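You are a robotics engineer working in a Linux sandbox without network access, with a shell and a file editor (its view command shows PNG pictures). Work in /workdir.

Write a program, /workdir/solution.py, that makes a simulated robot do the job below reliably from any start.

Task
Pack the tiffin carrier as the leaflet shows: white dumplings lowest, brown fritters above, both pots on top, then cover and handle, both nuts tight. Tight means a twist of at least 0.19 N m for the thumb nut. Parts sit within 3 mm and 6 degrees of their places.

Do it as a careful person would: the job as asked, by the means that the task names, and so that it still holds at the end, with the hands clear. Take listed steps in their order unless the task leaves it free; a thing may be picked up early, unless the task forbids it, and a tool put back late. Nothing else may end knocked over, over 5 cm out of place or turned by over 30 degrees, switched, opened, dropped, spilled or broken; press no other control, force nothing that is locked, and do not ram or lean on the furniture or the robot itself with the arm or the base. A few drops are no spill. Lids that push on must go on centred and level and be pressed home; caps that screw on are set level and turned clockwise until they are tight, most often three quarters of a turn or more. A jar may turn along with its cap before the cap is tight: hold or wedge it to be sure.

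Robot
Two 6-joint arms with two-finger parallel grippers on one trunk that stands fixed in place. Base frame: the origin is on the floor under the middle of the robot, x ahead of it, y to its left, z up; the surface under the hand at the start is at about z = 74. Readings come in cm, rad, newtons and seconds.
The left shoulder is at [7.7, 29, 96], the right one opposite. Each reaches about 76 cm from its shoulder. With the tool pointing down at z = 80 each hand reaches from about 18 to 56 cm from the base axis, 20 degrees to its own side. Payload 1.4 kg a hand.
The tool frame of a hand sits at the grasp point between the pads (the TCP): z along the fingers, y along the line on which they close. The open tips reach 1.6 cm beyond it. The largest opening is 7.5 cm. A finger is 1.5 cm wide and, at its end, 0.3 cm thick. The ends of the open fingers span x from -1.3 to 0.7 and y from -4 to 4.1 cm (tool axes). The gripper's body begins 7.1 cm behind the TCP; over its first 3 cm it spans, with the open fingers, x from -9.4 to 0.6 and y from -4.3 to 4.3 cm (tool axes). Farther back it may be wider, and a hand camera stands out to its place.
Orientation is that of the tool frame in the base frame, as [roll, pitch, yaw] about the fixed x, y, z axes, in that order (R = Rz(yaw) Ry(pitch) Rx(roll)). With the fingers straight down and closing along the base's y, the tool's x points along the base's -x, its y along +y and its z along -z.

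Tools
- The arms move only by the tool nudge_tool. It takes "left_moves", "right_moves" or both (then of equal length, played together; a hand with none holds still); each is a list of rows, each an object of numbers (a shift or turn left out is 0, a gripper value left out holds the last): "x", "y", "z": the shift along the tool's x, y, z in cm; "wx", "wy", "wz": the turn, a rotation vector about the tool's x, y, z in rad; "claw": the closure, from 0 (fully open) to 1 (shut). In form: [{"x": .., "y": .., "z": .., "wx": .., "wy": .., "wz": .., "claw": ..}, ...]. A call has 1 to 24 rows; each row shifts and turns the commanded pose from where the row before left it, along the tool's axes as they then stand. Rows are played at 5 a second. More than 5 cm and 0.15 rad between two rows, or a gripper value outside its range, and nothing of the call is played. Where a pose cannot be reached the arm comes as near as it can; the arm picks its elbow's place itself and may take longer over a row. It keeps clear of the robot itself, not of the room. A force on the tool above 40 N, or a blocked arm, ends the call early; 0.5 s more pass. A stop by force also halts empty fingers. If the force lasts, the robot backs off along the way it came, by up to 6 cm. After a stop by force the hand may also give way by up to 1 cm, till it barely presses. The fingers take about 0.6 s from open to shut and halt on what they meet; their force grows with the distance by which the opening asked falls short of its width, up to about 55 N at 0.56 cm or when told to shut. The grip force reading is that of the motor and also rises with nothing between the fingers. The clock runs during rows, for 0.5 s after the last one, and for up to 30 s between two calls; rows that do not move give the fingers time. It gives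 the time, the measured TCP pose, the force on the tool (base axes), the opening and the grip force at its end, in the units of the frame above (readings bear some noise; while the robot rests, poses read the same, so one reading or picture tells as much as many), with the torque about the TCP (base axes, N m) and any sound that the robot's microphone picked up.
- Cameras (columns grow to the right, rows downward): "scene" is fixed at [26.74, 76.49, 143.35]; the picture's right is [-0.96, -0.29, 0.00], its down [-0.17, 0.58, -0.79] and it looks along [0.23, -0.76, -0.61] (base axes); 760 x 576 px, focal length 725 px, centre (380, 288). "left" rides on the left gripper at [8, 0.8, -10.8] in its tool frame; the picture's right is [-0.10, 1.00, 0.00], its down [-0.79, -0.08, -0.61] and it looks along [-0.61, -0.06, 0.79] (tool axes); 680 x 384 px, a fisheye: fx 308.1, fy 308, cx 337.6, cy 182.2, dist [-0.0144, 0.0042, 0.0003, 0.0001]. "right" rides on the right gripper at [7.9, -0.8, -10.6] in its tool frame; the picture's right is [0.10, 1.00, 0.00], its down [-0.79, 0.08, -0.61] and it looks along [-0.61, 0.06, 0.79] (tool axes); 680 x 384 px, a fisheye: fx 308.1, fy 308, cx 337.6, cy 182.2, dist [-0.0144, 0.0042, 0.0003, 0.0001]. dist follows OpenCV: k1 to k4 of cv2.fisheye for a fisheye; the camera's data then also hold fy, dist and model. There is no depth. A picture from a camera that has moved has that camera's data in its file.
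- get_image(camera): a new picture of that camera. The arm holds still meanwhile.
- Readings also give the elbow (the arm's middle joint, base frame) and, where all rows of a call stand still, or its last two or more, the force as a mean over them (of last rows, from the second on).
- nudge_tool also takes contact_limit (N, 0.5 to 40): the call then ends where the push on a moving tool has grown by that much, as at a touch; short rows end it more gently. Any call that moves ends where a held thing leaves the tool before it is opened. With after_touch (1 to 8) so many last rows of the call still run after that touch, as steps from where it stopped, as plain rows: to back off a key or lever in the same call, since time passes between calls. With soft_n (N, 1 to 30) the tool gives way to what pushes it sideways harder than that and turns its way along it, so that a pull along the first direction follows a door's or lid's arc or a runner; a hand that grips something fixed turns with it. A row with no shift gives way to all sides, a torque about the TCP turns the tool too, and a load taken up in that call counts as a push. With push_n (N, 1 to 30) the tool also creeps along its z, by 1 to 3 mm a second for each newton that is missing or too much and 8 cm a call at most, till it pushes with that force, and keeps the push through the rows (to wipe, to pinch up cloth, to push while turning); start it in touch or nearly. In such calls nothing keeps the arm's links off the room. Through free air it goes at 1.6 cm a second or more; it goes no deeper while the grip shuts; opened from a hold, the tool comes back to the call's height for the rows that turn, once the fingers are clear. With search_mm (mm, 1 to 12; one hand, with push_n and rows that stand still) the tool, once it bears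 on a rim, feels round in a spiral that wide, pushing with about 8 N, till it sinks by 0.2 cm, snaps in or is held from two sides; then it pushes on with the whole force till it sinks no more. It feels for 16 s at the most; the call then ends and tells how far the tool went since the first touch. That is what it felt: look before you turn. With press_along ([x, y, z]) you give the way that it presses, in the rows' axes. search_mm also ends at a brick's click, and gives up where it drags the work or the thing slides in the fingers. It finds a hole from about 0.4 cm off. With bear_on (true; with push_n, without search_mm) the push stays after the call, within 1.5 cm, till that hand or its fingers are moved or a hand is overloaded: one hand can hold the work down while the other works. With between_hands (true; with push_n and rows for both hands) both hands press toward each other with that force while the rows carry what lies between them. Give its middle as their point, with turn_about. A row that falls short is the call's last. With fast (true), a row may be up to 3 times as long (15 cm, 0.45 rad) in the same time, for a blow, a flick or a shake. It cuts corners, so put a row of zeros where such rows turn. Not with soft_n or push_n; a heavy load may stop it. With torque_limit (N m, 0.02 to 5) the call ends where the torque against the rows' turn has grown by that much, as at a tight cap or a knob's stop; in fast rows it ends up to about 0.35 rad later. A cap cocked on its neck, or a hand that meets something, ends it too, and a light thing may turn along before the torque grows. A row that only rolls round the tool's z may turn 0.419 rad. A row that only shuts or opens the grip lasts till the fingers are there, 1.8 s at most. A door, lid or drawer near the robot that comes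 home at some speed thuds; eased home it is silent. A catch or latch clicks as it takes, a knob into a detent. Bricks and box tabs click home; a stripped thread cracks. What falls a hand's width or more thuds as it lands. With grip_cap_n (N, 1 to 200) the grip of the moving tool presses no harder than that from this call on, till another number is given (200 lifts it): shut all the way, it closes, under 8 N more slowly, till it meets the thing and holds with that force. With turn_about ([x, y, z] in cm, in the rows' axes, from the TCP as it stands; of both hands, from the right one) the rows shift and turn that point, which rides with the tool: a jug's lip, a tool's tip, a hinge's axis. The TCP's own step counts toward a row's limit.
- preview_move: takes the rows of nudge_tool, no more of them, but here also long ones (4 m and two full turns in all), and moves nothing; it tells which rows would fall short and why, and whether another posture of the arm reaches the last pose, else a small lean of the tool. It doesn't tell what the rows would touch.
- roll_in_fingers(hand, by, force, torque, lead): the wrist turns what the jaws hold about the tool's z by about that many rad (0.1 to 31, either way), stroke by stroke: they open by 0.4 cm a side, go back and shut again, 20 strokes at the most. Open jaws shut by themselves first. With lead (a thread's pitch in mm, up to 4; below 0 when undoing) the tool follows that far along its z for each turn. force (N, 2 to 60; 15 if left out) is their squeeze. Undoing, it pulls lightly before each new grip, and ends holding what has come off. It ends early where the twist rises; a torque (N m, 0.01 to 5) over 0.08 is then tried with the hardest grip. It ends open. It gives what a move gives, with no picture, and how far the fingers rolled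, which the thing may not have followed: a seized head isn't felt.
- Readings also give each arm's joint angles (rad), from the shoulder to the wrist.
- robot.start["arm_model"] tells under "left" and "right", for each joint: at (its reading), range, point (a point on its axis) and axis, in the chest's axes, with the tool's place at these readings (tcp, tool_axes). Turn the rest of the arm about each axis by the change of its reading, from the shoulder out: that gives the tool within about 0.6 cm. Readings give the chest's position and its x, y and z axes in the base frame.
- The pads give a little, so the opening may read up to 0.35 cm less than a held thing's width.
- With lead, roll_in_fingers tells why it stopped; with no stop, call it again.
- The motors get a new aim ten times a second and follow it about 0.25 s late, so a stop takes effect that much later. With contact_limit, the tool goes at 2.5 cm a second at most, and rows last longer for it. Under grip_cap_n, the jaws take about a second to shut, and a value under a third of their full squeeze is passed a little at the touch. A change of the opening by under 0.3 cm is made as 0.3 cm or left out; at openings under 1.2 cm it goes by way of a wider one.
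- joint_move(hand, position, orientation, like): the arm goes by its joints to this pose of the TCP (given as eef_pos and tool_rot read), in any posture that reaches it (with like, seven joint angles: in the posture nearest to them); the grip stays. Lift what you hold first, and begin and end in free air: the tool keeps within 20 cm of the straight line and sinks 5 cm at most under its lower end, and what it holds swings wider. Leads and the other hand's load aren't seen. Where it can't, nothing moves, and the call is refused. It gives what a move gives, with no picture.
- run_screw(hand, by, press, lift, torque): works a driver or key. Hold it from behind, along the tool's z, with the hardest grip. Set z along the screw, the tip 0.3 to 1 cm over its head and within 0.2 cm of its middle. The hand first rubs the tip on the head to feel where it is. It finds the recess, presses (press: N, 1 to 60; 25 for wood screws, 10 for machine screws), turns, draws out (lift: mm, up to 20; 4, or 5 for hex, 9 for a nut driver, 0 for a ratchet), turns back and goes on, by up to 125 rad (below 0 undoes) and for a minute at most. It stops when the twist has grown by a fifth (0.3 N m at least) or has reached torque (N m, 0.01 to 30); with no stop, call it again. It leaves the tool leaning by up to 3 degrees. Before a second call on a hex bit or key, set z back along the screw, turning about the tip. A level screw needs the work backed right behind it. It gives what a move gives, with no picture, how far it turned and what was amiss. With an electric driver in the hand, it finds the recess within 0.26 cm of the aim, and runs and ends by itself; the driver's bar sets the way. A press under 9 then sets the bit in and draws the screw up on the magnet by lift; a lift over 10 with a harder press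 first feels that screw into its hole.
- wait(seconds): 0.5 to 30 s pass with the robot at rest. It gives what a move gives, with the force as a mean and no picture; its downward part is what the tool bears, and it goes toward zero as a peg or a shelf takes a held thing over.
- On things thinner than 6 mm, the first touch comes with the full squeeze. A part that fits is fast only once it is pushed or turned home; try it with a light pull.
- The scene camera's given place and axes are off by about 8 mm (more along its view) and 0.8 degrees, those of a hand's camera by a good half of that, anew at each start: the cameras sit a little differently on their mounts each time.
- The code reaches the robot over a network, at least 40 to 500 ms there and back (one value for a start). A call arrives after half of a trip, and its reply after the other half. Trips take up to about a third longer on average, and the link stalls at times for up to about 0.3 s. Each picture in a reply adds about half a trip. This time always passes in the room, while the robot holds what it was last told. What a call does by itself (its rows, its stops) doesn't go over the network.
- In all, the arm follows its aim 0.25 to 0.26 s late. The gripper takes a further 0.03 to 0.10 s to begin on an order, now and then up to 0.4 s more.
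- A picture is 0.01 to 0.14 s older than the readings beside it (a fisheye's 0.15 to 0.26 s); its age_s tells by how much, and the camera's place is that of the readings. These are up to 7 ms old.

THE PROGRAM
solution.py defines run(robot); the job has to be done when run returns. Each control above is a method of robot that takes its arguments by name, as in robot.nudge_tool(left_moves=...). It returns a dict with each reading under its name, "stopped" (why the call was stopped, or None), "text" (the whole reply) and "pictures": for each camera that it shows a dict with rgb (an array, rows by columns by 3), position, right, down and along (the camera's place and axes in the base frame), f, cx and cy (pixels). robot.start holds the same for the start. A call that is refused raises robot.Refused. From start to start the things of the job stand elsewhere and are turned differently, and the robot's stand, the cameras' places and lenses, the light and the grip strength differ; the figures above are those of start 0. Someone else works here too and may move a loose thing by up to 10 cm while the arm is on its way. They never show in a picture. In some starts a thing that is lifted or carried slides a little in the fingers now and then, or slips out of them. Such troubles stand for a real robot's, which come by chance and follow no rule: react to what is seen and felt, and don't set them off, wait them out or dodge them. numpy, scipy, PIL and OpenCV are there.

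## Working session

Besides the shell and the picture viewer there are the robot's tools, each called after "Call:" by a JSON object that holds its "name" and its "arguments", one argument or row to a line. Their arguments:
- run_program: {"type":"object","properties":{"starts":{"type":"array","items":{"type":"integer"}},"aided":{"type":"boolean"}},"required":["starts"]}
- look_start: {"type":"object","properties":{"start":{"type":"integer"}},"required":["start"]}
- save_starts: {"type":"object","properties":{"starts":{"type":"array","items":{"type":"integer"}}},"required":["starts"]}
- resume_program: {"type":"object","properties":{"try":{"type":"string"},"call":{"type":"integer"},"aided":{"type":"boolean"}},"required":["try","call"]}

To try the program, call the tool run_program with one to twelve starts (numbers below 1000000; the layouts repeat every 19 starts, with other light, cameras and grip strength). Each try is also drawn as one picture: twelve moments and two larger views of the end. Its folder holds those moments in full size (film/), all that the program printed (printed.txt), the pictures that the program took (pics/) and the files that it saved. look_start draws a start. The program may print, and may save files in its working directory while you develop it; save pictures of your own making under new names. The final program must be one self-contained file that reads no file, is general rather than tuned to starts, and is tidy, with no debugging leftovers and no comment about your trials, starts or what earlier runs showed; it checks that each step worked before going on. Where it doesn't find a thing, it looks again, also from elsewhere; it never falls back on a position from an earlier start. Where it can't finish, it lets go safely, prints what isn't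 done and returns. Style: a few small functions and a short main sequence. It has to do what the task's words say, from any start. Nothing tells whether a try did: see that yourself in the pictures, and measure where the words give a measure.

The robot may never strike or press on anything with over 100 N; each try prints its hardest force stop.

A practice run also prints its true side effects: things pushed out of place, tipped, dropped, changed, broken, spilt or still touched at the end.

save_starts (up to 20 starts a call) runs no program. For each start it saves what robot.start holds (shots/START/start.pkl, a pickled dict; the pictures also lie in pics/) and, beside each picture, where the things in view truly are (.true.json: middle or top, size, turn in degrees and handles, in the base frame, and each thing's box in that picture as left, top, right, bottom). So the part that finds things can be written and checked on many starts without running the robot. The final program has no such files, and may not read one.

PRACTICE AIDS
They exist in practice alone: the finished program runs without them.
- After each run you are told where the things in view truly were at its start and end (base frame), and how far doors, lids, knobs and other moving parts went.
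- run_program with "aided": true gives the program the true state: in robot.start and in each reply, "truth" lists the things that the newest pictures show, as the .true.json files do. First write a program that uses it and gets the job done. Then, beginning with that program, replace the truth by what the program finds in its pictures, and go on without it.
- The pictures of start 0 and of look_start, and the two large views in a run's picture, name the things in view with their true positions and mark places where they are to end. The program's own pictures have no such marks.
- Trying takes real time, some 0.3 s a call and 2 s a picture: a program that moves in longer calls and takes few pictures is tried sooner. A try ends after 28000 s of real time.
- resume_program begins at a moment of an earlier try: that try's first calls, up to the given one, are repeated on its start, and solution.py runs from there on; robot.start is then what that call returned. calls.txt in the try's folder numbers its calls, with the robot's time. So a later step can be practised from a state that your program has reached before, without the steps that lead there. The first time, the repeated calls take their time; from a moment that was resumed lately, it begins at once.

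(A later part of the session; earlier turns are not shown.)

```bash
cd /workdir; cat src/c_calib.py src/d_arm.py
```

```text
# ---------------------------------------------------------------- calibration on the leaflet

class Landmarks:
    """Points of the leaflet's print. They tell where a hand's camera truly is."""

    SLACK = np.radians([0.06, 0.04, 0.04, 0.08, 0.12, 0.12])
    ERRORS = np.r_[np.radians([0.3, 0.5, 0.7, 3, 2, 3]), [1.2] * 3, [0.8] * 3, np.radians([0.6] * 3)]
    CELL = 0.12

    def __init__(self, foot):
        slope = np.array([0.5, 0, 0.866])
        self.sheet = pose(foot + [0, 34, 0] - 3 * slope, np.c_[[0, -1, 0], slope, np.cross([0, -1, 0], slope)])
        self.sift = cv2.SIFT_create(contrastThreshold=0.02)
        self.flat, self.looks, self.points = np.zeros((0, 2)), np.zeros((0, 128), np.float32), np.zeros((0, 3))
        self.seen = []      # view, indices of points, pixels

    def features(self, view):
        """Places on the sheet, pixels and descriptors, from the picture as seen square on."""
        u, v = np.meshgrid(np.arange(0, 68, self.CELL), np.arange(0, 38, self.CELL))
        pixel = view.pixel(apply(self.sheet, np.stack([u, v, 0 * u], -1))).astype(np.float32)
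        image = cv2.remap(cv2.cvtColor(view.rgb, cv2.COLOR_RGB2GRAY), pixel, None, cv2.INTER_CUBIC)
        clear = cv2.remap(view.clear(), pixel, None, cv2.INTER_NEAREST)
        keys = list({k.pt: k for k in self.sift.detect(image, cv2.erode(clear, np.ones((7, 7))))
                     if k.size < 14}.values())
        for k in keys:
            k.angle = 0
        keys, looks = self.sift.compute(image, keys)
        flat = (np.array([k.pt for k in keys]).reshape(-1, 2) - 0.25) * self.CELL
        return flat, view.pixel(apply(self.sheet, np.c_[flat, 0 * flat[:, 0]])), looks

    def distances(self, looks):
        squares = (looks ** 2).sum(1)[:, None] + (self.looks ** 2).sum(1) - 2 * looks @ self.looks.T
        return np.sqrt(np.maximum(squares, 0))

    def link(self, view, flat, pixel, looks):
        """Ties a view's features to those of the views before it."""
        new = np.ones(len(flat), bool)
        if self.seen:
            far = self.distances(looks)
            best = far.argmin(1)
            rival = np.where(norm(self.flat[best][:, None] - self.flat) < 0.4, 1e4, far).min(1)
            good = np.flatnonzero((far.min(1) < np.minimum(230, 0.8 * rival))
                                  & (far.argmin(0)[best] == np.arange(len(flat))))
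            H, kept = cv2.findHomography(flat[good], self.flat[best[good]], cv2.RANSAC, 0.25) \
                if len(good) >= 12 else (None, None)
            if H is None or kept.sum() < 12:
                return
            good = good[kept.ravel() > 0]
            self.seen.append((view, best[good], pixel[good]))
            flat, new[good] = cv2.perspectiveTransform(flat[None], H)[0], False
        if len(self.flat) < 2500:
            self.seen.append((view, len(self.flat) + np.arange(new.sum()), pixel[new]))
            self.flat, self.looks = np.r_[self.flat, flat[new]], np.r_[self.looks, looks[new]]

    def learn(self, views):
        found = [(v, *self.features(v)) for v in views]
        for view, flat, pixel, looks in sorted(found, key=lambda f: -len(f[1])):
            if len(flat) >= 20:
                self.link(view, flat, pixel, looks)
        keep = np.bincount(np.concatenate([i for _, i, _ in self.seen])) >= 3
        self.seen = [(v, (np.cumsum(keep) - 1)[i[keep[i]]], p[keep[i]]) for v, i, p in self.seen]
        self.looks, self.flat = self.looks[keep], self.flat[keep]
        self.points = apply(self.sheet, np.c_[self.flat, 0 * self.flat[:, 0]])

    @staticmethod
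    def misses(view, points, pixel, reach):
        """Weighted pixel errors, and how they follow the camera's pose and the points."""
        local = apply(inv(view.T), points)
        at = view.lens(local)
        D = np.stack([(view.lens(local + 1e-4 * e) - at) / 1e-4 for e in np.eye(3)], -1)
        weight = 1 / np.sqrt(1 + (norm(pixel - at) / reach) ** 2)[:, None] / 0.5
        D = D * weight[..., None]
        return (pixel - at) * weight, np.concatenate([-D, np.cross(D, local[:, None])], -1), D @ view.T[:3, :3].T

    def adjust(self, views, reaches):
        """Bundle adjustment of the arms' errors, each view's slack and the points."""
        chains = list({id(v.chain): v.chain for v in views}.values())
        first = 15 * len(chains)
        prior = np.r_[np.tile(self.ERRORS, len(chains)), np.tile(self.SLACK, len(views))] ** -2.0
        for reach in reaches:
            x = np.concatenate([c.errors for c in chains] + [v.slack for v in views])
            A, a = np.diag(prior), -prior * x
            B = np.zeros((len(x), len(self.points), 3))
            C, c = np.tile(np.eye(3) * 1e-2, (len(self.points), 1, 1)), np.zeros((len(self.points), 3))
            for view, i, pixel in self.seen:
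                miss, by_pose, by_point = self.misses(view, self.points[i], pixel, reach)
                J = by_pose @ np.c_[view.jacobian, view.jacobian[:, :6]]
                own = np.r_[15 * chains.index(view.chain) + np.arange(15),
                            first + 6 * views.index(view) + np.arange(6)]
                A[np.ix_(own, own)] += np.einsum("nij,nik->jk", J, J)
                a[own] += np.einsum("nij,ni->j", J, miss)
                B[np.ix_(own, i)] += np.einsum("nij,nik->jnk", J, by_point)
                C[i] += np.einsum("nij,nik->njk", by_point, by_point)
                c[i] += np.einsum("nij,ni->nj", by_point, miss)
            C = np.linalg.inv(C)
            BC = np.einsum("apk,pkl->apl", B, C).reshape(len(x), -1)
            change = np.linalg.solve(A - BC @ B.reshape(len(x), -1).T, a - BC @ c.ravel())
            self.points += np.einsum("pkl,pl->pk", C, c - np.einsum("apk,a->pk", B, change))
            x += change
            for k, chain in enumerate(chains):
                chain.errors = x[15 * k:15 * k + 15]
            for k, view in enumerate(views):
                view.slack = x[first + 6 * k:first + 6 * k + 6]
                view.update()


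# ---------------------------------------------------------------- moving an arm

class Trouble(Exception):
    """A step did not work; it may be tried again."""


def between(A, B, share):
    return A @ step(twist(inv(A) @ B) * share)


class Arm:
    """An arm that is moved by the true pose of its grasp point."""

    def __init__(self, robot, side):
        self.robot, self.side, self.chain = robot, side, Chain(robot.start, side)
        self.swing = self.chain.at[0]
        self.take(robot.start)
        self.aimed = self.q

    def take(self, reply):
        angles = np.array(reply[self.side + "_joint angles"])[Chain.JOINTS]
        q = self.chain.ik(read_pose(reply, self.side), angles)
        self.q = angles if q is None else q
        self.swing = np.clip(self.swing, self.q[0] - Chain.PLAY, self.q[0] + Chain.PLAY)
        self.width, self.reply = reply[self.side + "_gripper_width"], reply

    @property
    def bent(self):
        return np.r_[self.swing, (self.q + self.chain.sag(self.q))[1:]]

    @property
    def T(self):
        return self.chain.hand(self.bent)

    @property
    def lag(self):
        """How far the motors trail their command, by friction or by what the hand touches."""
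        return self.aimed + self.chain.droop(self.q) - self.q

    def heading(self, p):
        return bearing(p - self.chain.base)

    def at(self, p, lean, turn=0, roll=0):
        return pose(p, aim(self.heading(p) + turn, lean, roll))

    def motors(self, T, near=None):
        q = self.chain.motors(T, near)
        if q is None:
            raise Trouble(f"the {self.side} arm does not reach {T[:3, 3].round(1)}")
        return q

    def send(self, rows, **options):
        reply = self.robot.nudge_tool(**{self.side + "_moves": rows}, **options)
        self.take(reply)
        if reply["stopped"] or "out of reach" in reply["text"]:
            self.aimed = self.q
            raise Trouble(reply["stopped"] or f"the {self.side} arm fell short")

    def play(self, angles, pace, **options):
        """Commands motor angles one after the other, with straight rows between them."""
        poses = [self.chain.fk(self.aimed)]
        for A, B in zip([self.aimed] + angles, angles):
            A, B = self.chain.fk(A), self.chain.fk(B)
            way = twist(inv(A) @ B)
            n = int(max(norm(way[:3]) / pace, norm(way[3:]) / 0.14)) + 1
            poses += [between(A, B, k / n) for k in range(1, n + 1)]
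        rows = [dict(zip(("x", "y", "z", "wx", "wy", "wz"), twist(inv(A) @ B).tolist())) for A, B in zip(poses, poses[1:])]
        self.aimed = angles[-1]
        for k in range(0, len(rows), 24):
            self.send(rows[k:k + 24], **options)

    def go(self, T, pace=4.5):
        """Swings to a pose by the joints, eased in and out."""
        q = self.motors(T)
        fine = np.linspace(self.aimed, q - self.chain.droop(q), 13)
        poses = [self.chain.fk(q) for q in fine]
        steps = np.array([twist(inv(A) @ B) for A, B in zip(poses, poses[1:])])
        way = np.r_[0, np.cumsum(np.maximum(norm(steps[:, :3]) / pace, norm(steps[:, 3:]) / 0.135) + 1e-6)]
        shares = np.linspace(0, 1, int(1.35 * way[-1]) + 4)[1:]
        shares = way[-1] * (0.4 * shares + 0.3 * (1 - np.cos(np.pi * shares)))
        self.play(list(np.array([np.interp(shares, way, q) for q in fine.T]).T), 4.8)

    def line(self, *stops, lag=0, pace=1.5, **options):
        """Moves through poses in straight lines, with the command ahead by a lag."""
        offset = self.q - self.motors(self.T, self.q)
        angles = [self.motors(T, self.q) + offset for T in stops]
        self.play([q - self.chain.droop(q) + lag for q in angles], pace, **options)

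    def settle(self, T, within=0.08, tries=5, play=0.15):
        """Works off what friction leaves between the hand and T; the height may be off by some play."""
        for _ in range(tries):
            goal = moved(T, UP * np.clip(self.T[2, 3] - T[2, 3], -play, play))
            miss = twist(inv(self.T) @ goal)
            if max(norm(miss[:3]), 8 * norm(miss[3:])) < within:
                break
            self.line(goal, lag=np.clip(self.lag, -0.025, 0.025))

    def bear(self, mass, centre=np.zeros(3)):
        """Takes up a load, or gives it off, where the hand is."""
        change, self.chain.mass, self.chain.centre = abs(mass - self.chain.mass), mass, centre
        if change > 0.03:
            self.play([self.q - self.chain.droop(self.q)], 0.8)

    def push(self, force):
        """The lag with which the hand presses straight down on its load."""
        return self.chain.droop(self.q, force / 9.81)

    def open(self, width):
        self.send([{"claw": float(np.clip(1 - width / 7.5, 0, 1))}])

    def shut(self, force):
        self.send([{"claw": 1.0}], grip_cap_n=force)

    def rest(self):
        for _ in range(4):
            before = self.q
            self.take(self.robot.wait(seconds=0.5))
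            if abs(self.q - before).max() < 0.002:
                break

    def look(self):
        self.rest()
        picture = self.robot.get_image(camera=self.side)["pictures"][self.side]
        return View(picture, self.chain, self.bent, self.width)
```

```bash
cd /workdir; cat src/e_plan.py src/g_act.py
```

```text
# ---------------------------------------------------------------- the things and how to hold them

TURNS = np.array([pose(R=yawed(a)) for a in range(0, 360, 5)])
LEANS = range(12, 53, 4)
CORNER = np.array([0.6, 0, 1.6])        # the lowest corner of a leaning finger, in the tool frame


def round_grip(low, lean):
    """A grip across an upright cylinder, with the fingers down to a height."""
    return pose([max(lean - 30, 0) / 100, 0, low], aim(0, lean)) @ pose(-CORNER)


def round_grips(low):
    return TURNS[:, None] @ np.array([round_grip(low, lean) for lean in LEANS])


def wall_grips():
    return TURNS[:, None] @ np.array([pose([6.88, 0, 2.5], aim(side, lean)) @ pose(-CORNER)
                                      for side in (-90, 90) for lean in range(24, 57, 4)])


def bar_grips():
    def grip(heading, lean, side):
        z = aim(heading, lean)[:, 2]
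        y = side * unit(np.cross(z, [1, 0, 0]))
        return pose([0, 0, 4.77], np.c_[np.cross(y, z), y, z]) @ pose([0.6, 0, -0.3])
    return np.array([[grip(a, lean, side) for side in (-1, 1) for lean in LEANS] for a in range(0, 360, 5)])


class Kind:
    """What all things of one sort have in common."""

    def __init__(self, name, outline, height, mass, grips, width, force, under=None):
        self.name, self.outline, self.height, self.mass, self.grips = name, outline, height, mass, grips
        self.width, self.force, self.under, self.lugged = width, force, under, under is not None
        eyes = [[0, 1, 99.0]] + [60 * toward(a) + [0, 0, 5] for a in (0, 90, 180, 270)]
        cloud = np.concatenate([outline(np.array(eye))[:, :3] for eye in eyes])
        self.cloud = cloud[np.unique((cloud / 0.35).round(), axis=0, return_index=True)[1]]


CARRIER = Kind("carrier", carrier_outline, 17.1, 0, None, 0, 0, 0)
FOUR = Kind("four-well tier", tier_outline, 4.55, 0.2, wall_grips(), 0.2, 200, 3.33)
TWO = Kind("two-well tier", tier_outline, 4.55, 0.2, wall_grips(), 0.2, 200, 3.33)
COVER = Kind("cover", cover_outline, 2.3, 0.1, round_grips(1.35), 2.1, 200, 0)
HANDLE = Kind("handle", handle_outline, 5.5, 0.08, bar_grips(), 1.45, 200, 0)
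DUMPLING = Kind("dumpling", ball_outline, 3.3, 0.02, round_grips(0.8), 3.4, 3)
FRITTER = Kind("fritter", ball_outline, 3.3, 0.02, round_grips(0.8), 3.4, 3)
POT = Kind("pot", pot_outline, 3.6, 0.05, round_grips(2.4), 4.85, 30)
NUT = Kind("nut", nut_outline, 1.6, 0.02, round_grips(0.35), 2.55, 200)


class Thing:
    """A thing of the job. It lies free, or it rides on a holder: an arm or the carrier."""

    def __init__(self, kind, T):
        self.kind = kind
        self.put(T)

    def put(self, T, holder=None):
        self.holder, self.local = holder, inv(holder.T) @ T if holder else T

    @property
    def T(self):
        return self.holder.T @ self.local if self.holder else self.local

    @property
    def cloud(self):
        return apply(self.T, self.kind.cloud)


# ---------------------------------------------------------------- choosing grips

HAND = np.array([(x, y, z) for x in np.linspace(-9.4, 0.6, 5) for y in (-4.5, 0, 4.5) for z in range(-22, -6, 3)]
                + [(x * (2.8 - z), y, z) for x in (0, -0.65) for y in (-2, 2) for z in (-4, -1.5, 1.5)] + [(8.5, 0, -11.5)])


def strain(arm, T):
    """The cost of tool poses: it grows toward the arm's limits and is infinite beyond them."""
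    chain = arm.chain
    T = inv(chain.level) @ T
    z = T[..., :3, 2]
    wrist = (T @ [-4.4, 0, -16.5, 1])[..., :3] - chain.base - chain.errors[6:9]
    out = unit(wrist * [1, 1, 0])
    side = np.cross(UP, out)
    ahead = unit(np.cross(z, side))
    down = np.cross(side, ahead)
    fourth = wrist - 7.37 * down - 2.0 * out - 4.1 * UP
    span = norm(fourth)
    forearm = np.arctan2(fourth[..., 2], (fourth * out).sum(-1)) - np.arccos(np.clip((span - 62 / span) / 50.4, 0, 1))
    pitch = np.degrees(forearm - np.arctan2(down[..., 2], (down * out).sum(-1))) - 13.7
    roll = np.degrees(np.arccos(np.clip(-(T[..., :3, 0] * ahead).sum(-1), -1, 1)))
    yaw = np.degrees(np.arcsin(np.clip((z * side).sum(-1), -1, 1)))
    loads = np.array([np.maximum(span - 42, 0) / 8.7, np.maximum(30 - span, 0) / 12, pitch / 82, yaw / 68, roll / 110]) ** 4
    return np.where(loads.max(0) < 1, loads.sum(0), np.inf)


def hand_room(arm, T, points, opening=None, ground=75.3):
    """The least distance of points from the hand at T; without an opening the fingers don't count."""
    x, y, z = apply(inv(T), points).T
    y = abs(y)
    lens = apply(arm.chain.camera @ step(arm.chain.errors[9:]), [0, 0, -1])
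    room = np.minimum(np.max([x - 0.6, -9.4 - x, y - 4.5, z + 7.1, -22 - z], 0), norm(points - apply(T, lens)) - 1.9)
    if opening is not None:
        thick = np.interp(z, [-7.1, -3.4, -0.9, 1.6], [2.4, 1.75, 0.7, 0.3])
        room = np.minimum(room, np.max([z - 1.6, -7.1 - z, x - 0.6, 0.84 * (0.646 * z - 1.81 - x),
                                        opening / 2 - y, y - opening / 2 - thick], 0))
    return min(room.min(initial=9), apply(T, lens)[2] - 1.9 - ground)


def grip_costs(arm, kind, T, obstacles, opening, rises=(0, 4)):
    """The cost of each grip on a thing at T, for a hand that comes and leaves from above."""
    hands = T @ kind.grips
    cost = sum(strain(arm, pose(UP * rise) @ hands) for rise in rises) / len(rises)
    near, own = obstacles[norm(obstacles - T[:3, 3]) < 27], apply(T, kind.cloud)
    for k in map(tuple, np.argwhere(np.isfinite(cost))):
        room = min([hand_room(arm, moved(hands[k], UP * rise), near, opening) for rise in rises]
                   + [hand_room(arm, hands[k], own)])
        cost[k] += 0.25 / room if room > 0.05 else np.inf
    if kind.outline is tier_outline:
        cost[abs(wrap(np.arange(0, 360, 5), 180)) < 24] = np.inf
    return cost + 1 + kind.grips[..., 2, 2]


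def alike(kind, cost):
    """For each grip, the least cost among the grips that are the same on this thing."""
    if not kind.lugged:
        return np.broadcast_to(cost.min(0), cost.shape)
    twin = np.roll(cost, 36, 0)
    return np.minimum(cost, np.roll(twin, len(LEANS), 1) if kind is HANDLE else twin)


def thread_costs(scene, part, seat):
    """The cost of each grip for sliding a part down the rods, in view of the hand's camera."""
    kind, way = part.kind, TIPS - part.kind.under + 1 - seat
    cost = grip_costs(scene.right, kind, scene.carrier.T @ pose(seat * UP), scene.obstacles(part), kind.width + 1.2,
                      (0, way / 2, way))
    return alike(kind, np.where(kind.grips[..., 2, 2] < -0.7, cost, np.inf))


def best(cost):
    return np.unravel_index(cost.argmin(), cost.shape)


def meeting(scene, kind, give, take):
    """The left hand's grip, the right hand's, and where in the air a tier goes from one to the other."""
    grips = kind.grips.reshape(-1, 4, 4)
    give, take = give.ravel(), take.ravel()
    lefts, rights = (np.argsort(cost)[:min(150, np.isfinite(cost).sum())] for cost in (give, take))
    if not len(lefts) or not len(rights):
        return None
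    middle = scene.carrier.T[:3, 3]
    spots = [(x, y, 83) for x in (30, 35, 40) for y in (-12, -4, 4, 12, 20) if norm(middle[:2] - (x, y)) > 23]
    places = np.array([pose(spot) @ turn for spot in spots for turn in TURNS[::2]])
    hands = [places @ grips[k, None] for k in (lefts, rights)]
    left, right = (strain(arm, T) + np.where((T @ [0, 0, -20, 1])[..., 1] * side > 8, 0, np.inf)
                   for arm, T, side in zip((scene.left, scene.right), hands, (1, -1)))
    cost = left[:, None] + right + (give[lefts, None] + take[rights])[..., None]
    least = cost.min(2)
    for i, j in zip(*np.unravel_index(least.argsort(None)[:np.isfinite(least).sum()], least.shape)):
        G, H = grips[lefts[i]], grips[rights[j]]
        if norm(G[:3, 3] - H[:3, 3]) > 9 and hand_room(scene.left, G, apply(H, HAND), 2, -99) > 3.5:
            return least[i, j], G, H, places[cost[i, j].argmin()]


# ---------------------------------------------------------------- getting about

TIPS = 17.1     # height of the rods' tips over the carrier's foot


class Scene:
    """The two arms and the things of the job."""

    def __init__(self, robot):
        self.left, self.right = Arm(robot, "left"), Arm(robot, "right")
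        self.things, self.carrier, self.leaflet = [], None, np.zeros((0, 3))

    def other(self, arm):
        return self.left if arm is self.right else self.right

    def held(self, arm):
        return next((t for t in self.things if t.holder is arm), None)

    def obstacles(self, but=None):
        return np.concatenate([self.leaflet] + [t.cloud for t in self.things if t is not but])


def travel(scene, arm, T):
    """Takes the hand, and what it holds, to T by a way that keeps clear."""
    load = scene.held(arm)
    obstacles = np.r_[scene.obstacles(load), apply(scene.other(arm).T, HAND)]
    tree = cKDTree(obstacles)
    corners = np.array([[0, 0, 0], [0, 0, -18], [9, 0, -10], [0, 10, 3], [0, -10, 3], [-10, 0, 3]])

    def room(hand):
        near = obstacles[tree.query_ball_point(apply(hand, [0, 0, -8]), 20)]
        cloud = apply(hand @ load.local, load.kind.cloud[::2]) if load else hand[None, :3, 3]
        return min(hand_room(arm, hand, near, arm.width), tree.query(cloud, distance_upper_bound=6)[0].min(),
                   cloud[:, 2].min() - 74)

    def apart(A, B):
        return norm(apply(A, corners) - apply(B, corners)).max()

    def spare(angles, worst):
        """The least room beyond what is needed; near the ends less is needed."""
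        least = 9
        for a, b in zip([arm.q] + angles, angles):
            for q in np.linspace(a, b, 3 + int(apart(arm.chain.hand(a), arm.chain.hand(b)) / 1.2))[1:]:
                hand = arm.chain.hand(q + arm.chain.sag(q))
                least = min(least, room(hand) - min([4] + [r - 0.4 + 0.25 * apart(hand, end) for end, r in ends]))
                if least < worst:
                    return least
        return least

    def lifted(hand, rise, back):
        return moved(hand, rise * UP - back * toward(arm.heading(hand[:3, 3])))

    ends, goal, way = [(end, room(end)) for end in (arm.T, T)], arm.motors(T), (-99, [])
    for rise, back in ((0, 0), (4, 0), (4, 5), (8, 0), (8, 6), (13, 4), (13, 12), (4, 14), (18, 8), (18, 16), (24, 14)):
        first, last = lifted(arm.T, rise, back), lifted(T, rise, back)
        for stops in ([first], [last], [first, last], [first, lifted(T, rise / 3, back / 3)],
                      [lifted(arm.T, rise / 3, back / 3), last]) if rise else ([],):
            angles = [arm.chain.motors(stop) for stop in stops] + [goal]
            if way[0] < 0 and all(q is not None for q in angles):
                way = max(way, (spare(angles, way[0]), stops), key=lambda w: w[0])
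    if way[0] < 0: print('   travel spare',round(way[0],1),len(way[1]))
    for stop in way[1] + [T]:
        arm.go(stop, 3 if load or way[0] < 0 else 4.5)


def park(scene, arm):
    travel(scene, arm, arm.at([24, 1.45 * arm.chain.base[1], 100], 15))


def make_way(scene, arm, T):
    """Parks the other arm if it is near T or beyond it."""
    other = scene.other(arm)
    if not scene.held(other) and (other.T[1, 3] - T[1, 3]) * np.sign(other.chain.base[1]) < 18:
        park(scene, other)


def lower(arm, T, within=0.1):
    """Comes down onto T from straight above."""
    arm.line(moved(T, 1.2 * UP))
    arm.settle(moved(T, 1.2 * UP), 0.15, 2, 0.4)
    arm.line(moved(T, 0.45 * UP), lag=arm.lag)
    arm.settle(moved(T, 0.35 * UP), within, 4, 0.2)
    arm.line(T, lag=arm.lag)
    arm.settle(T, 0.2, 2, 0.1)


def wiggle(arm, T, about, radius, lag):
    """Circles round T in a widening and closing spiral, and turns a little about a point."""
    shares = np.linspace(0, 1, 23)[1:]
    arm.line(*[pose(about + radius * np.sin(np.pi * s) * toward(1000 * s), yawed(5 * radius * np.sin(4 * np.pi * s)))
               @ pose(-about) @ T for s in shares], lag=lag)


# ---------------------------------------------------------------- handling

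def refit(thing, views, spread, least=0.45):
    T, share = search(thing.kind.outline, thing.T, views, spread)
    print('   refit',thing.kind.name,T[:3,3],'by',twist(inv(thing.T)@T)*[1,1,1,57,57,57],round(share,2))
    if share < least:
        raise Trouble(f"the {thing.kind.name} is not where it was expected")
    thing.put(T, thing.holder)


def gape(kind):
    return min(kind.width + (2.4 if kind.lugged else 1.6), 7.5)


def check_hold(arm, part):
    """Finds how a part sits in the hand."""
    print('   width',arm.width)
    if not max(part.kind.width - 0.7, 0.08) < arm.width < part.kind.width + 0.45:
        raise Trouble(f"the {part.kind.name} is not in the hand")
    spread = [0.3, 0.3, 0.3, 4, 4, 5] if part.kind.lugged else [0.12, 0.12, 0.12, 3, 3, 0.1]
    view = arm.look()
    T, share = search(part.kind.outline, part.T, [view], spread, tries=6)
    for pivot in (10, -10, 20, -20, 30, -30, 40, -40):
        for slide in (0, 0.5):
            if share < 0.65:
                slid = arm.T @ step(np.array([0, 0, slide, 0, np.radians(pivot), 0])) @ part.local
                T, share = max((T, share), search(part.kind.outline, slid, [view], spread, tries=2), key=lambda f: f[1])
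    print('   hold',part.kind.name,T[:3,3],round(tilt(T),1),'by',twist(inv(part.T)@T)*[1,1,1,57,57,57],round(share,2))
    if share < 0.4:
        raise Trouble(f"the {part.kind.name} sits oddly in the hand")
    part.put(T, arm)


def pick(scene, arm, part, grip):
    make_way(scene, arm, part.T @ grip)
    arm.open(gape(part.kind))
    travel(scene, arm, moved(part.T @ grip @ pose([0, 0, -2]), 4 * UP))
    refit(part, [arm.look()], [0.5, 0.5, 0.5, 4, 4, 5] if part.holder else [0.3, 0.3, 0.15, 1, 1, 2])
    lower(arm, part.T @ grip)
    arm.shut(part.kind.force)
    giver = part.holder
    part.put(arm.T @ inv(grip), arm)
    arm.bear(part.kind.mass, part.local[:3, 3])
    if giver:
        giver.bear(0)
        giver.open(2.4)
        giver.line(moved(giver.T @ pose([0, 0, -3]), 3.5 * UP))
    else:
        arm.line(moved(arm.T, 4 * UP))
    check_hold(arm, part)


def let_go(scene, arm, part, holder=None):
    arm.bear(0)
    arm.open(max(part.kind.width + 0.8, 1.4))
    part.put(part.T, holder)
    arm.line(moved(arm.T, 4.5 * UP))


def sight_rods(scene, view, spread, part=None):
    """Measures where the rods are, from those stretches of them that the camera sees."""
    carrier = scene.carrier
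    parts = [t for t in scene.things if t.holder is carrier and t.kind.lugged] + [part] * bool(part)

    def outline(eye):
        o = rods_outline(eye)
        for t in parts:
            z = (inv(carrier.T) @ t.T)[2, 3]
            o = o[abs(o[:, 2] - z - t.kind.under + 0.2) > 0.8]
            o = past(o, eye, 7.2, z, z + (4.6 if t.kind.under else 0.5))
        return o

    T, share = search(outline, carrier.T, [view], [spread, spread, 0.01, 0.05, 0.05, 4 * spread], 0.85, 10)
    print('   rods by',twist(inv(carrier.T)@T)*[1,1,1,57,57,57],round(share,2),len(outline(apply(inv(T),view.T[:3,3]))))
    if share > 0.4:
        carrier.put(T)
    return share > 0.4


def over_rods(scene, local, height):
    """The right hand's pose that holds a part in line with the rods."""
    arm = scene.right
    options = [scene.carrier.T @ pose(height * UP) @ turn @ inv(local) for turn in TURNS[::36]]
    return min(options, key=lambda T: abs(wrap(bearing(T[:3, 2]) - arm.heading(T[:3, 3]))))


def study_rods(scene):
    """Measures the rods from in front of the carrier."""
    arm, foot = scene.right, scene.carrier.T[:3, 3]
    ahead = toward(wrap(bearing(scene.carrier.T[:3, 1]), 180))
    travel(scene, arm, pose(foot + 19.5 * UP - 6 * ahead, aim(bearing(ahead), 36)))
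    if not sight_rods(scene, arm.look(), 0.4):
        raise Trouble("the carrier is not where it was expected")


def thread(scene, part, seat):
    """Slides a part's lugs down the rods, till it sits at a height over the carrier's foot."""
    arm, carrier = scene.right, scene.carrier
    top = TIPS - part.kind.under

    def hand(height):
        return over_rods(scene, part.local, height)

    def height():
        print('   holes',(apply(inv(carrier.T) @ part.T, [[ROD, 0, 0], [-ROD, 0, 0]]) - [0,0,top]).round(2).tolist(),'lag',np.degrees(arm.lag).round(1))
        return apply(inv(carrier.T) @ part.T, [[ROD, 0, 0], [-ROD, 0, 0]])[:, 2].max()

    def coax(below, lag=0):
        for radius in (0.15, 0.3, 0.45):
            if height() > below:
                wiggle(arm, hand(max(height() - 0.4, seat)), carrier.T[:3, 3], radius, lag + arm.push(1))
        return height() <= below

    front = -carrier.T[:3, 1] * np.sign(carrier.T[0, 1])
    travel(scene, arm, moved(hand(top + 2.5), 10 * front))
    check_hold(arm, part)
    arm.line(moved(hand(top + 1.8), 2 * front), hand(top + 1.2))
    for attempt in range(4):
        arm.settle(hand(top + 0.8), 0.15, 3, 0.3)
        view = arm.look()
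        refit(part, [view], [0.2, 0.2, 0.2, 2, 2, 2])
        sight_rods(scene, view, 0.1 if attempt == 0 else 0.25, part)
        arm.line(hand(top + 0.4), lag=arm.lag)
        arm.settle(hand(top + 0.2), 0.06, 6, 0.1)
        lag = arm.lag
        height()
        arm.line(hand(top - 0.4), lag=lag + arm.push(0.3), pace=0.2)
        if coax(top - 0.8, lag):
            break
        arm.line(hand(top + 1.6))
    else:
        raise Trouble(f"the {part.kind.name} does not go onto the rods")
    for goal in np.linspace(top - 1, seat, int((top - seat) / 3) + 2)[1:]:
        arm.line(hand(goal), lag=arm.push(1), pace=0.8)
        coax(goal + 0.6)
    let_go(scene, arm, part, carrier)


def nest(scene, part, tier, well):
    """Sets a ball or a pot into a well of the topmost tier."""
    arm, kind = scene.right, part.kind
    cost, drop = nest_costs(scene, part, tier.T @ pose(well))
    lean = abs(kind.grips[0, :, 2, 2] - part.local[2, 2]).argmin()
    grip = kind.grips[cost[:, lean].argmin(), lean]
    turn = min(TURNS, key=lambda turn: norm(rotvec(turn[:3, :3].T @ grip[:3, :3] @ part.local[:3, :3])))
    print('   nest',best(cost),cost.min(),drop)

    def hand(height):
        return tier.T @ pose(well + height * UP) @ turn @ inv(part.local)

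    travel(scene, arm, hand(6))
    refit(tier, [arm.look()], [0.3, 0.3, 0.2, 0.7, 0.7, 2], 0.35)
    lower(arm, hand(drop))
    arm.look()
    let_go(scene, arm, part, tier)
    arm.line(moved(arm.T, 3 * UP))
    arm.look()


def nest_costs(scene, part, T):
    for drop in (0.05, 0.4, 0.8, 1.2):
        cost = grip_costs(scene.right, part.kind, moved(T, drop * UP), scene.obstacles(part), part.kind.width + 0.6, (0, 3, 6))
        if cost.min() < 3:
            break
    return cost, drop
```

```bash
cd /workdir; cat src/z_exp.py tmp/lib.py tmp/x14.py tmp/mk.sh tmp/dev.py
```

```text
import pickle, sys, os, time
np.set_printoptions(precision=2,suppress=True,linewidth=160)
LOG=[]
class Spy:
    def __init__(s,robot): s.r=robot; s.start=robot.start; s.Refused=robot.Refused; s.truth={}; s.n=0; s.cmd={}; s.prev=robot.start; s.tr=open('trace.txt','w'); s.note(robot.start)
    def note(s,r):
        s.last=r.get('truth') or []
    def __getattr__(s,k):
        def f(**kw):
            r=getattr(s.r,k)(**kw); s.n+=1; s.note(r)
            if k=='nudge_tool':
                for side in ('left','right'):
                    if side+'_moves' in kw:
                        C=s.cmd.get(side); C=read_pose(s.prev if 'left_eef_pos' in s.prev else r,side) if C is None else C
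                        for w in kw[side+'_moves']: C=C@step(np.array([w.get(a,0.) for a in('x','y','z','wx','wy','wz')]))
                        if r.get('stopped'): C=read_pose(r,side)
                        s.cmd[side]=C; P=read_pose(r,side)
                        print(s.n,'/'.join(sys._getframe(i).f_code.co_name for i in (3,4)),side[0],len(kw[side+'_moves']),P[:3,3],'lag',P[:3,3]-C[:3,3],np.degrees(rotvec(P[:3,:3]@C[:3,:3].T)).round(1),'F',r[side+'_wrist_force'],'M',r[side+'_ft_torque'],'w',r[side+'_gripper_width'],r[side+'_finger_force'],file=s.tr,flush=True)
            if 'left_eef_pos' in r: s.prev=r
            if r.get('stopped'): print('   STOP',s.n,r['stopped'])
            for l in r.get('text','').split('\n'):
                if l and not l.startswith(('t:','left_','right_','chest','right joints','left joints')) and k!='get_image': print('   ',s.n,l[:300])
            return r
        return f
def setup(robot,s=0):
    sys.stdout=open('out.txt','w')
    spy=Spy(robot); now=robot.start
    spy.start=pickle.load(open(f'/workdir/shots/{s}/start.pkl','rb'))
    L,R=Arm(spy,'left'),Arm(spy,'right')
    E=pickle.load(open(f'/workdir/tmp/err{s}.pkl','rb'))
    for A in (L,R):
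        A.chain.errors=E[A.side]; A.chain.level=E['level']
        A.take(now if 'left_eef_pos' in now else robot.wait(seconds=.5)); A.aimed=A.q
    return spy,L,R
KN={'four':FOUR,'two-':TWO,'rice':DUMPLING,'unni':FRITTER,'chut':POT,'carrier c':COVER,'carry':HANDLE,'tiff':CARRIER,'thumb':NUT}
def true_things(s):
    import json
    T={}
    for c in ['scene','left','right']:
        for t in json.load(open(f'/workdir/shots/{s%19}/pics/000_{c}.true.json'))['things']: T[(t['name'],tuple(t['centre']))]=t
    return [Thing([v for n,v in KN.items() if t['name'].startswith(n)][0],pose(t['centre'],yawed(t['yaw']))@pose([0,0,-t['size'][2]/2])) for t in T.values()]
_look=Arm.look
def look(A):
    v=_look(A); v.tag=sys._getframe(1).f_code.co_name; v.truth=A.robot.last; v.side=A.side; LOG.append(v)
    print('snap',len(LOG)-1,'call',A.robot.n,v.tag,A.side,A.T[:3,3],'w',A.width,[(t['name'][:9],t['centre'],t['yaw'],t['tilt']) for t in v.truth if any(k in t['name'] for k in SHOW) and norm(np.array(t['centre'])-A.T[:3,3])<NEAR])
    return v
Arm.look=look; SHOW=['']; NEAR=13; FOCUS=['']
def keep(scene,name='scene.pkl'):
    T=scene.things; code=lambda h: None if h is None else h.side if isinstance(h,Arm) else T.index(h)
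    pickle.dump([[(t.kind.name,t.local,code(t.holder)) for t in T],[(A.aimed,A.swing,(A.chain.mass,A.chain.centre)) for A in (scene.left,scene.right)]],open(name,'wb')); scene.left.robot.wait(seconds=.5); print('KEPT',name,'at call',scene.left.robot.n)
def scene_of(L,R,name=None):
    sc=Scene.__new__(Scene); sc.left,sc.right,sc.leaflet=L,R,np.zeros((0,3)); K={k.name:k for k in KN.values()}
    if name:
        D,E=pickle.load(open('/workdir/runs/'+name,'rb'))
        for A,e in zip((L,R),E): A.aimed,A.swing,(A.chain.mass,A.chain.centre)=e; L.robot.cmd[A.side]=A.chain.fk(A.aimed)
        sc.things=[Thing(K[n],T) for n,T,h in D]
        for t,(n,T,h) in zip(sc.things,D): t.holder=None if h is None else getattr(sc,h) if isinstance(h,str) else sc.things[h]
    else: sc.things=true_things(START)
    sc.carrier=[t for t in sc.things if t.kind is CARRIER][0]; return sc
def state(A,tag='',T=None):
    r=A.reply; s=A.side
    print(A.robot.n,tag,'at',A.T[:3,3],'' if T is None else ('miss',(A.T[:3,3]-T[:3,3]).round(2).tolist(),np.degrees(rotvec(A.T[:3,:3]@T[:3,:3].T)).round(1).tolist()),'F',r[s+'_wrist_force'],'M',r[s+'_ft_torque'],'w',A.width,r[s+'_finger_force'])
def finish():
    pickle.dump([v.__dict__|{'chain':v.chain.__dict__,'tones':None,'mask':None} for v in LOG],open('views.pkl','wb')); sys.stdout.close(); sys.stdout=sys.__stdout__
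def run(robot):
    so=sys.stdout
    try: main(*setup(robot,START))
    except Exception:
        import traceback; traceback.print_exc(file=sys.stdout)
    finish(); sys.stdout=so
START=0
def lugged(sc,part,seat):
    study_rods(sc); L,R=sc.left,sc.right; kind=part.kind; top=TIPS-kind.under+1-seat; t0=time.time()
    put=thread_costs(sc,part,seat)
    both_=put+grip_costs(R,kind,part.T,sc.obstacles(part),gape(kind))
    if np.isfinite(both_.min()):
        print('direct',both_.min(),best(both_));  pick(sc,R,part,kind.grips[best(both_)])
    else:
        c,G,H,M=meeting(sc,kind,grip_costs(L,kind,part.T,sc.obstacles(part),gape(kind)),put); print('meet',c,G[:3,3],H[:3,3],M[:3,3],bearing(M[:3,0]),np.degrees(np.arccos(-G[2,2])),np.degrees(np.arccos(-H[2,2])),time.time()-t0)
        pick(sc,L,part,G); travel(sc,L,M@inv(part.local)); check_hold(L,part); pick(sc,R,part,H); park(sc,L)
    thread(sc,part,seat)

def loose(sc,part,tier,well):
    L,R=sc.left,sc.right; kind=part.kind; t0=time.time()
    get=grip_costs(R,kind,part.T,sc.obstacles(part),gape(kind))
    get=get+alike(kind,nest_costs(sc,part,tier.T@pose(well))[0])
    print('loose',kind.name,part.T[:3,3],get.min(),best(get),time.time()-t0)
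    pick(sc,R,part,kind.grips[best(get)]); nest(sc,part,tier,well)
def balls(sc,kind,tier):
    wells=sorted([np.array([x,y,.55]) for x in(-2.47,2.47) for y in(-2.47,2.47)],key=lambda w:-norm(apply(tier.T,w)-sc.right.chain.base))
    for w in wells:
        loose(sc,min([t for t in sc.things if t.kind is kind and not t.holder],key=lambda t:t.T[0,3]),tier,w)
def free(sc,kind): return min([t for t in sc.things if t.kind is kind and not t.holder],key=lambda t:t.T[0,3])

def gaze(arm,target,heading,elevation,dist):
    """hand pose whose camera looks at a target"""
    R_=aim(heading,53-elevation); cam=arm.chain.camera
    return pose(target,R_)@pose(-apply(cam,[0,0,dist]))
def wrench(A):
    """force along tool y, and torque about vertical, from wrist lags"""
    T,P,X=A.chain.links(A.q); tau=A.lag*Chain.STIFFNESS
    J=np.c_[np.cross(X,T[:3,3]-P)@T[:3,1]/100,X@UP][4:]
    return np.linalg.solve(J,tau[4:]).round(3)

SHOW=['tiffin']; NEAR=25
def about(p,deg): return pose(p,yawed(deg))@pose(-p)
def main(robot,L,R):
    sc=scene_of(L,R,'031_start0/s8.pkl'); C=sc.carrier
    rod=np.array([64.95,-19.1,89.78])
    def hand(h,z=0): return pose(rod+z*UP,yawed(h))@pose([.6,0,.4],aim(0,64))@pose(-CORNER)
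    def rd(): r=R.reply; return f"F {r['right_wrist_force']} M {r['right_ft_torque']} g {r['right_finger_force']} lag {np.degrees(R.lag).round(1)}"
    hi,lo=50,-8
    R.line(hand(0,.3))
    for k in range(26):
        R.line(*[hand(h,.1) for h in np.linspace(bearing(R.T[:3,2]),hi,9)[1:]]); R.settle(hand(hi,.1),.25,2,.1)
        R.shut(20); A=R.T; rod-=A[:3,1]*(A[:3,1]@(rod+UP-A[:3,3]))*[1,1,0]
        try: R.line(*[about(rod,a)@A for a in np.linspace(0,lo-hi,9)[1:]],lag=R.push(1),torque_limit=.15)
        except Trouble: print('stop at',bearing(R.T[:3,2]),rd()); break
        B=R.T; n=np.array([A[:3,1],B[:3,1]]); d=np.linalg.solve(n[:,:2],[n[0]@(A[:3,3]-rod-UP),n[1]@(B[:3,3]-rod-UP)]); rod[:2]+=.7*d
        print(R.robot.n,k,rod,d,rd())
        if k%8==0: R.look()
        R.open(3.7)
    R.look(); keep(sc,'s9.pkl')
    R.shut(200); A=R.T; h0=bearing(A[:3,2])
    for a in range(3,min(46,int(h0+12)),3):
        R.line(about(rod,-a)@A); print(a,round(h0-bearing(R.T[:3,2]),1),R.T[:3,3]-(about(rod,-a)@A)[:3,3],rd())
        if a%12==0: R.look()
#!/bin/bash
cd /workdir; cat src/[a-y]_*.py src/z_exp.py tmp/lib.py tmp/$1.py > solution.py; python3 -m py_compile solution.py; rm -rf __pycache__
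import sys,pickle,json,glob,os,time
for _f in sorted(glob.glob('/workdir/src/[a-y]_*.py')): exec(compile(open(_f).read(),_f,'exec'))
from scipy.optimize import least_squares
np.set_printoptions(precision=2,suppress=True,linewidth=160)
def truth(s):
    T={}
    for c in ['scene','left','right']:
        for t in json.load(open(f'/workdir/shots/{s%19}/pics/000_{c}.true.json'))['things']:
            T[(t['name'],tuple(t['centre']))]=t
    return list(T.values())
def start(s): return pickle.load(open(f'/workdir/shots/{s}/start.pkl','rb'))
def circ(r,n=48,z=0):
    a=np.linspace(0,2*np.pi,n,endpoint=False); return np.c_[r*np.cos(a),r*np.sin(a),np.full(n,z)]
def dots(m,uv,col=(0,255,255),s=1,o=(0,0),r=0):
    for u in np.atleast_2d(uv):
        if np.isfinite(u).all() and abs(u).max()<5000: cv2.circle(m,(int(round((u[0]-o[0]+.5)*s-.5)),int(round((u[1]-o[1]+.5)*s-.5))),r,col,-1)
def sheet(t,cols,name='tmp/sheet.png'):
    h=max(a.shape[0] for a in t); w=max(a.shape[1] for a in t)
    t=[cv2.copyMakeBorder(a if a.ndim==3 else cv2.cvtColor(a,cv2.COLOR_GRAY2BGR),0,h-a.shape[0],0,w-a.shape[1],0) for a in t]
    while len(t)%cols: t.append(t[0]*0)
    cv2.imwrite('/workdir/'+name,np.vstack([np.hstack(t[i:i+cols]) for i in range(0,len(t),cols)]))
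def label(m,s): cv2.putText(m,str(s),(4,16),0,.55,(0,255,255),1); return m
def oldviews(run,s,chains=None):
    log=pickle.load(open(run+'/log.pkl','rb')); st=start(s)
    chains=chains or {k:Chain(st,k) for k in('left','right')}; V=[]; last={}
    for l in log:
        if l['cam']=='scene': continue
        c=chains[l['side']]; q=c.ik(l['T'],l['q']); q=l['q'] if q is None else q
        b=q+c.sag(q); b[0]-=np.clip(q[0]-last.get(l['side'],c.at[0]),-c.PLAY,c.PLAY); last[l['side']]=q[0]
        v=View(l['pic'],c,b,l['width']); v.log=l; V.append(v)
    return chains,V
def retone(v):
    lab = cv2.cvtColor(cv2.GaussianBlur(v.rgb.astype(np.float32) / 255, (0, 0), 0.6), cv2.COLOR_RGB2Lab)
    v.tones = np.dstack([lab[..., 0], 1.5 * cv2.GaussianBlur(lab[..., 1:], (0, 0), 0.6)])
    if not hasattr(v.chain,'level'): v.chain.level=np.eye(4)
    v.chain.mass,v.chain.centre=0,np.zeros(3)
    v.mask=v.clear(); return v
def ortho(v,T,w,h,res,grid=1.0,g=0.8):
    a,b=np.meshgrid(np.arange(-w/2,w/2,res),np.arange(h/2,-h/2,-res))
    px=v.pixel(apply(T,np.stack([a,b,0*a],-1))).astype(np.float32)
    m=cv2.remap((255*(v.rgb[...,::-1]/255.)**g).astype(np.uint8),px,None,cv2.INTER_CUBIC)
    if grid:
      for x in np.arange(-int(w/2),w/2,grid):
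        for y in np.arange(-int(h/2),h/2,grid): cv2.circle(m,(int(round((x+w/2)/res)),int(round((h/2-y)/res))),1 if (x%5 or y%5) else 2,(0,0,255),-1)
    return m
def views(run):
    out=[]; chains={}
    for d in pickle.load(open(run+'/views.pkl','rb')):
        v=View.__new__(View); v.__dict__.update(d)
        if v.side not in chains: c=chains[v.side]=Chain.__new__(Chain); c.__dict__.update(d['chain'])
        v.chain=chains[v.side]; out.append(retone(v))
    return out
def bgr(v,g=0.8): return np.ascontiguousarray((255*(v.rgb[...,::-1]/255.)**g).astype(np.uint8))
```

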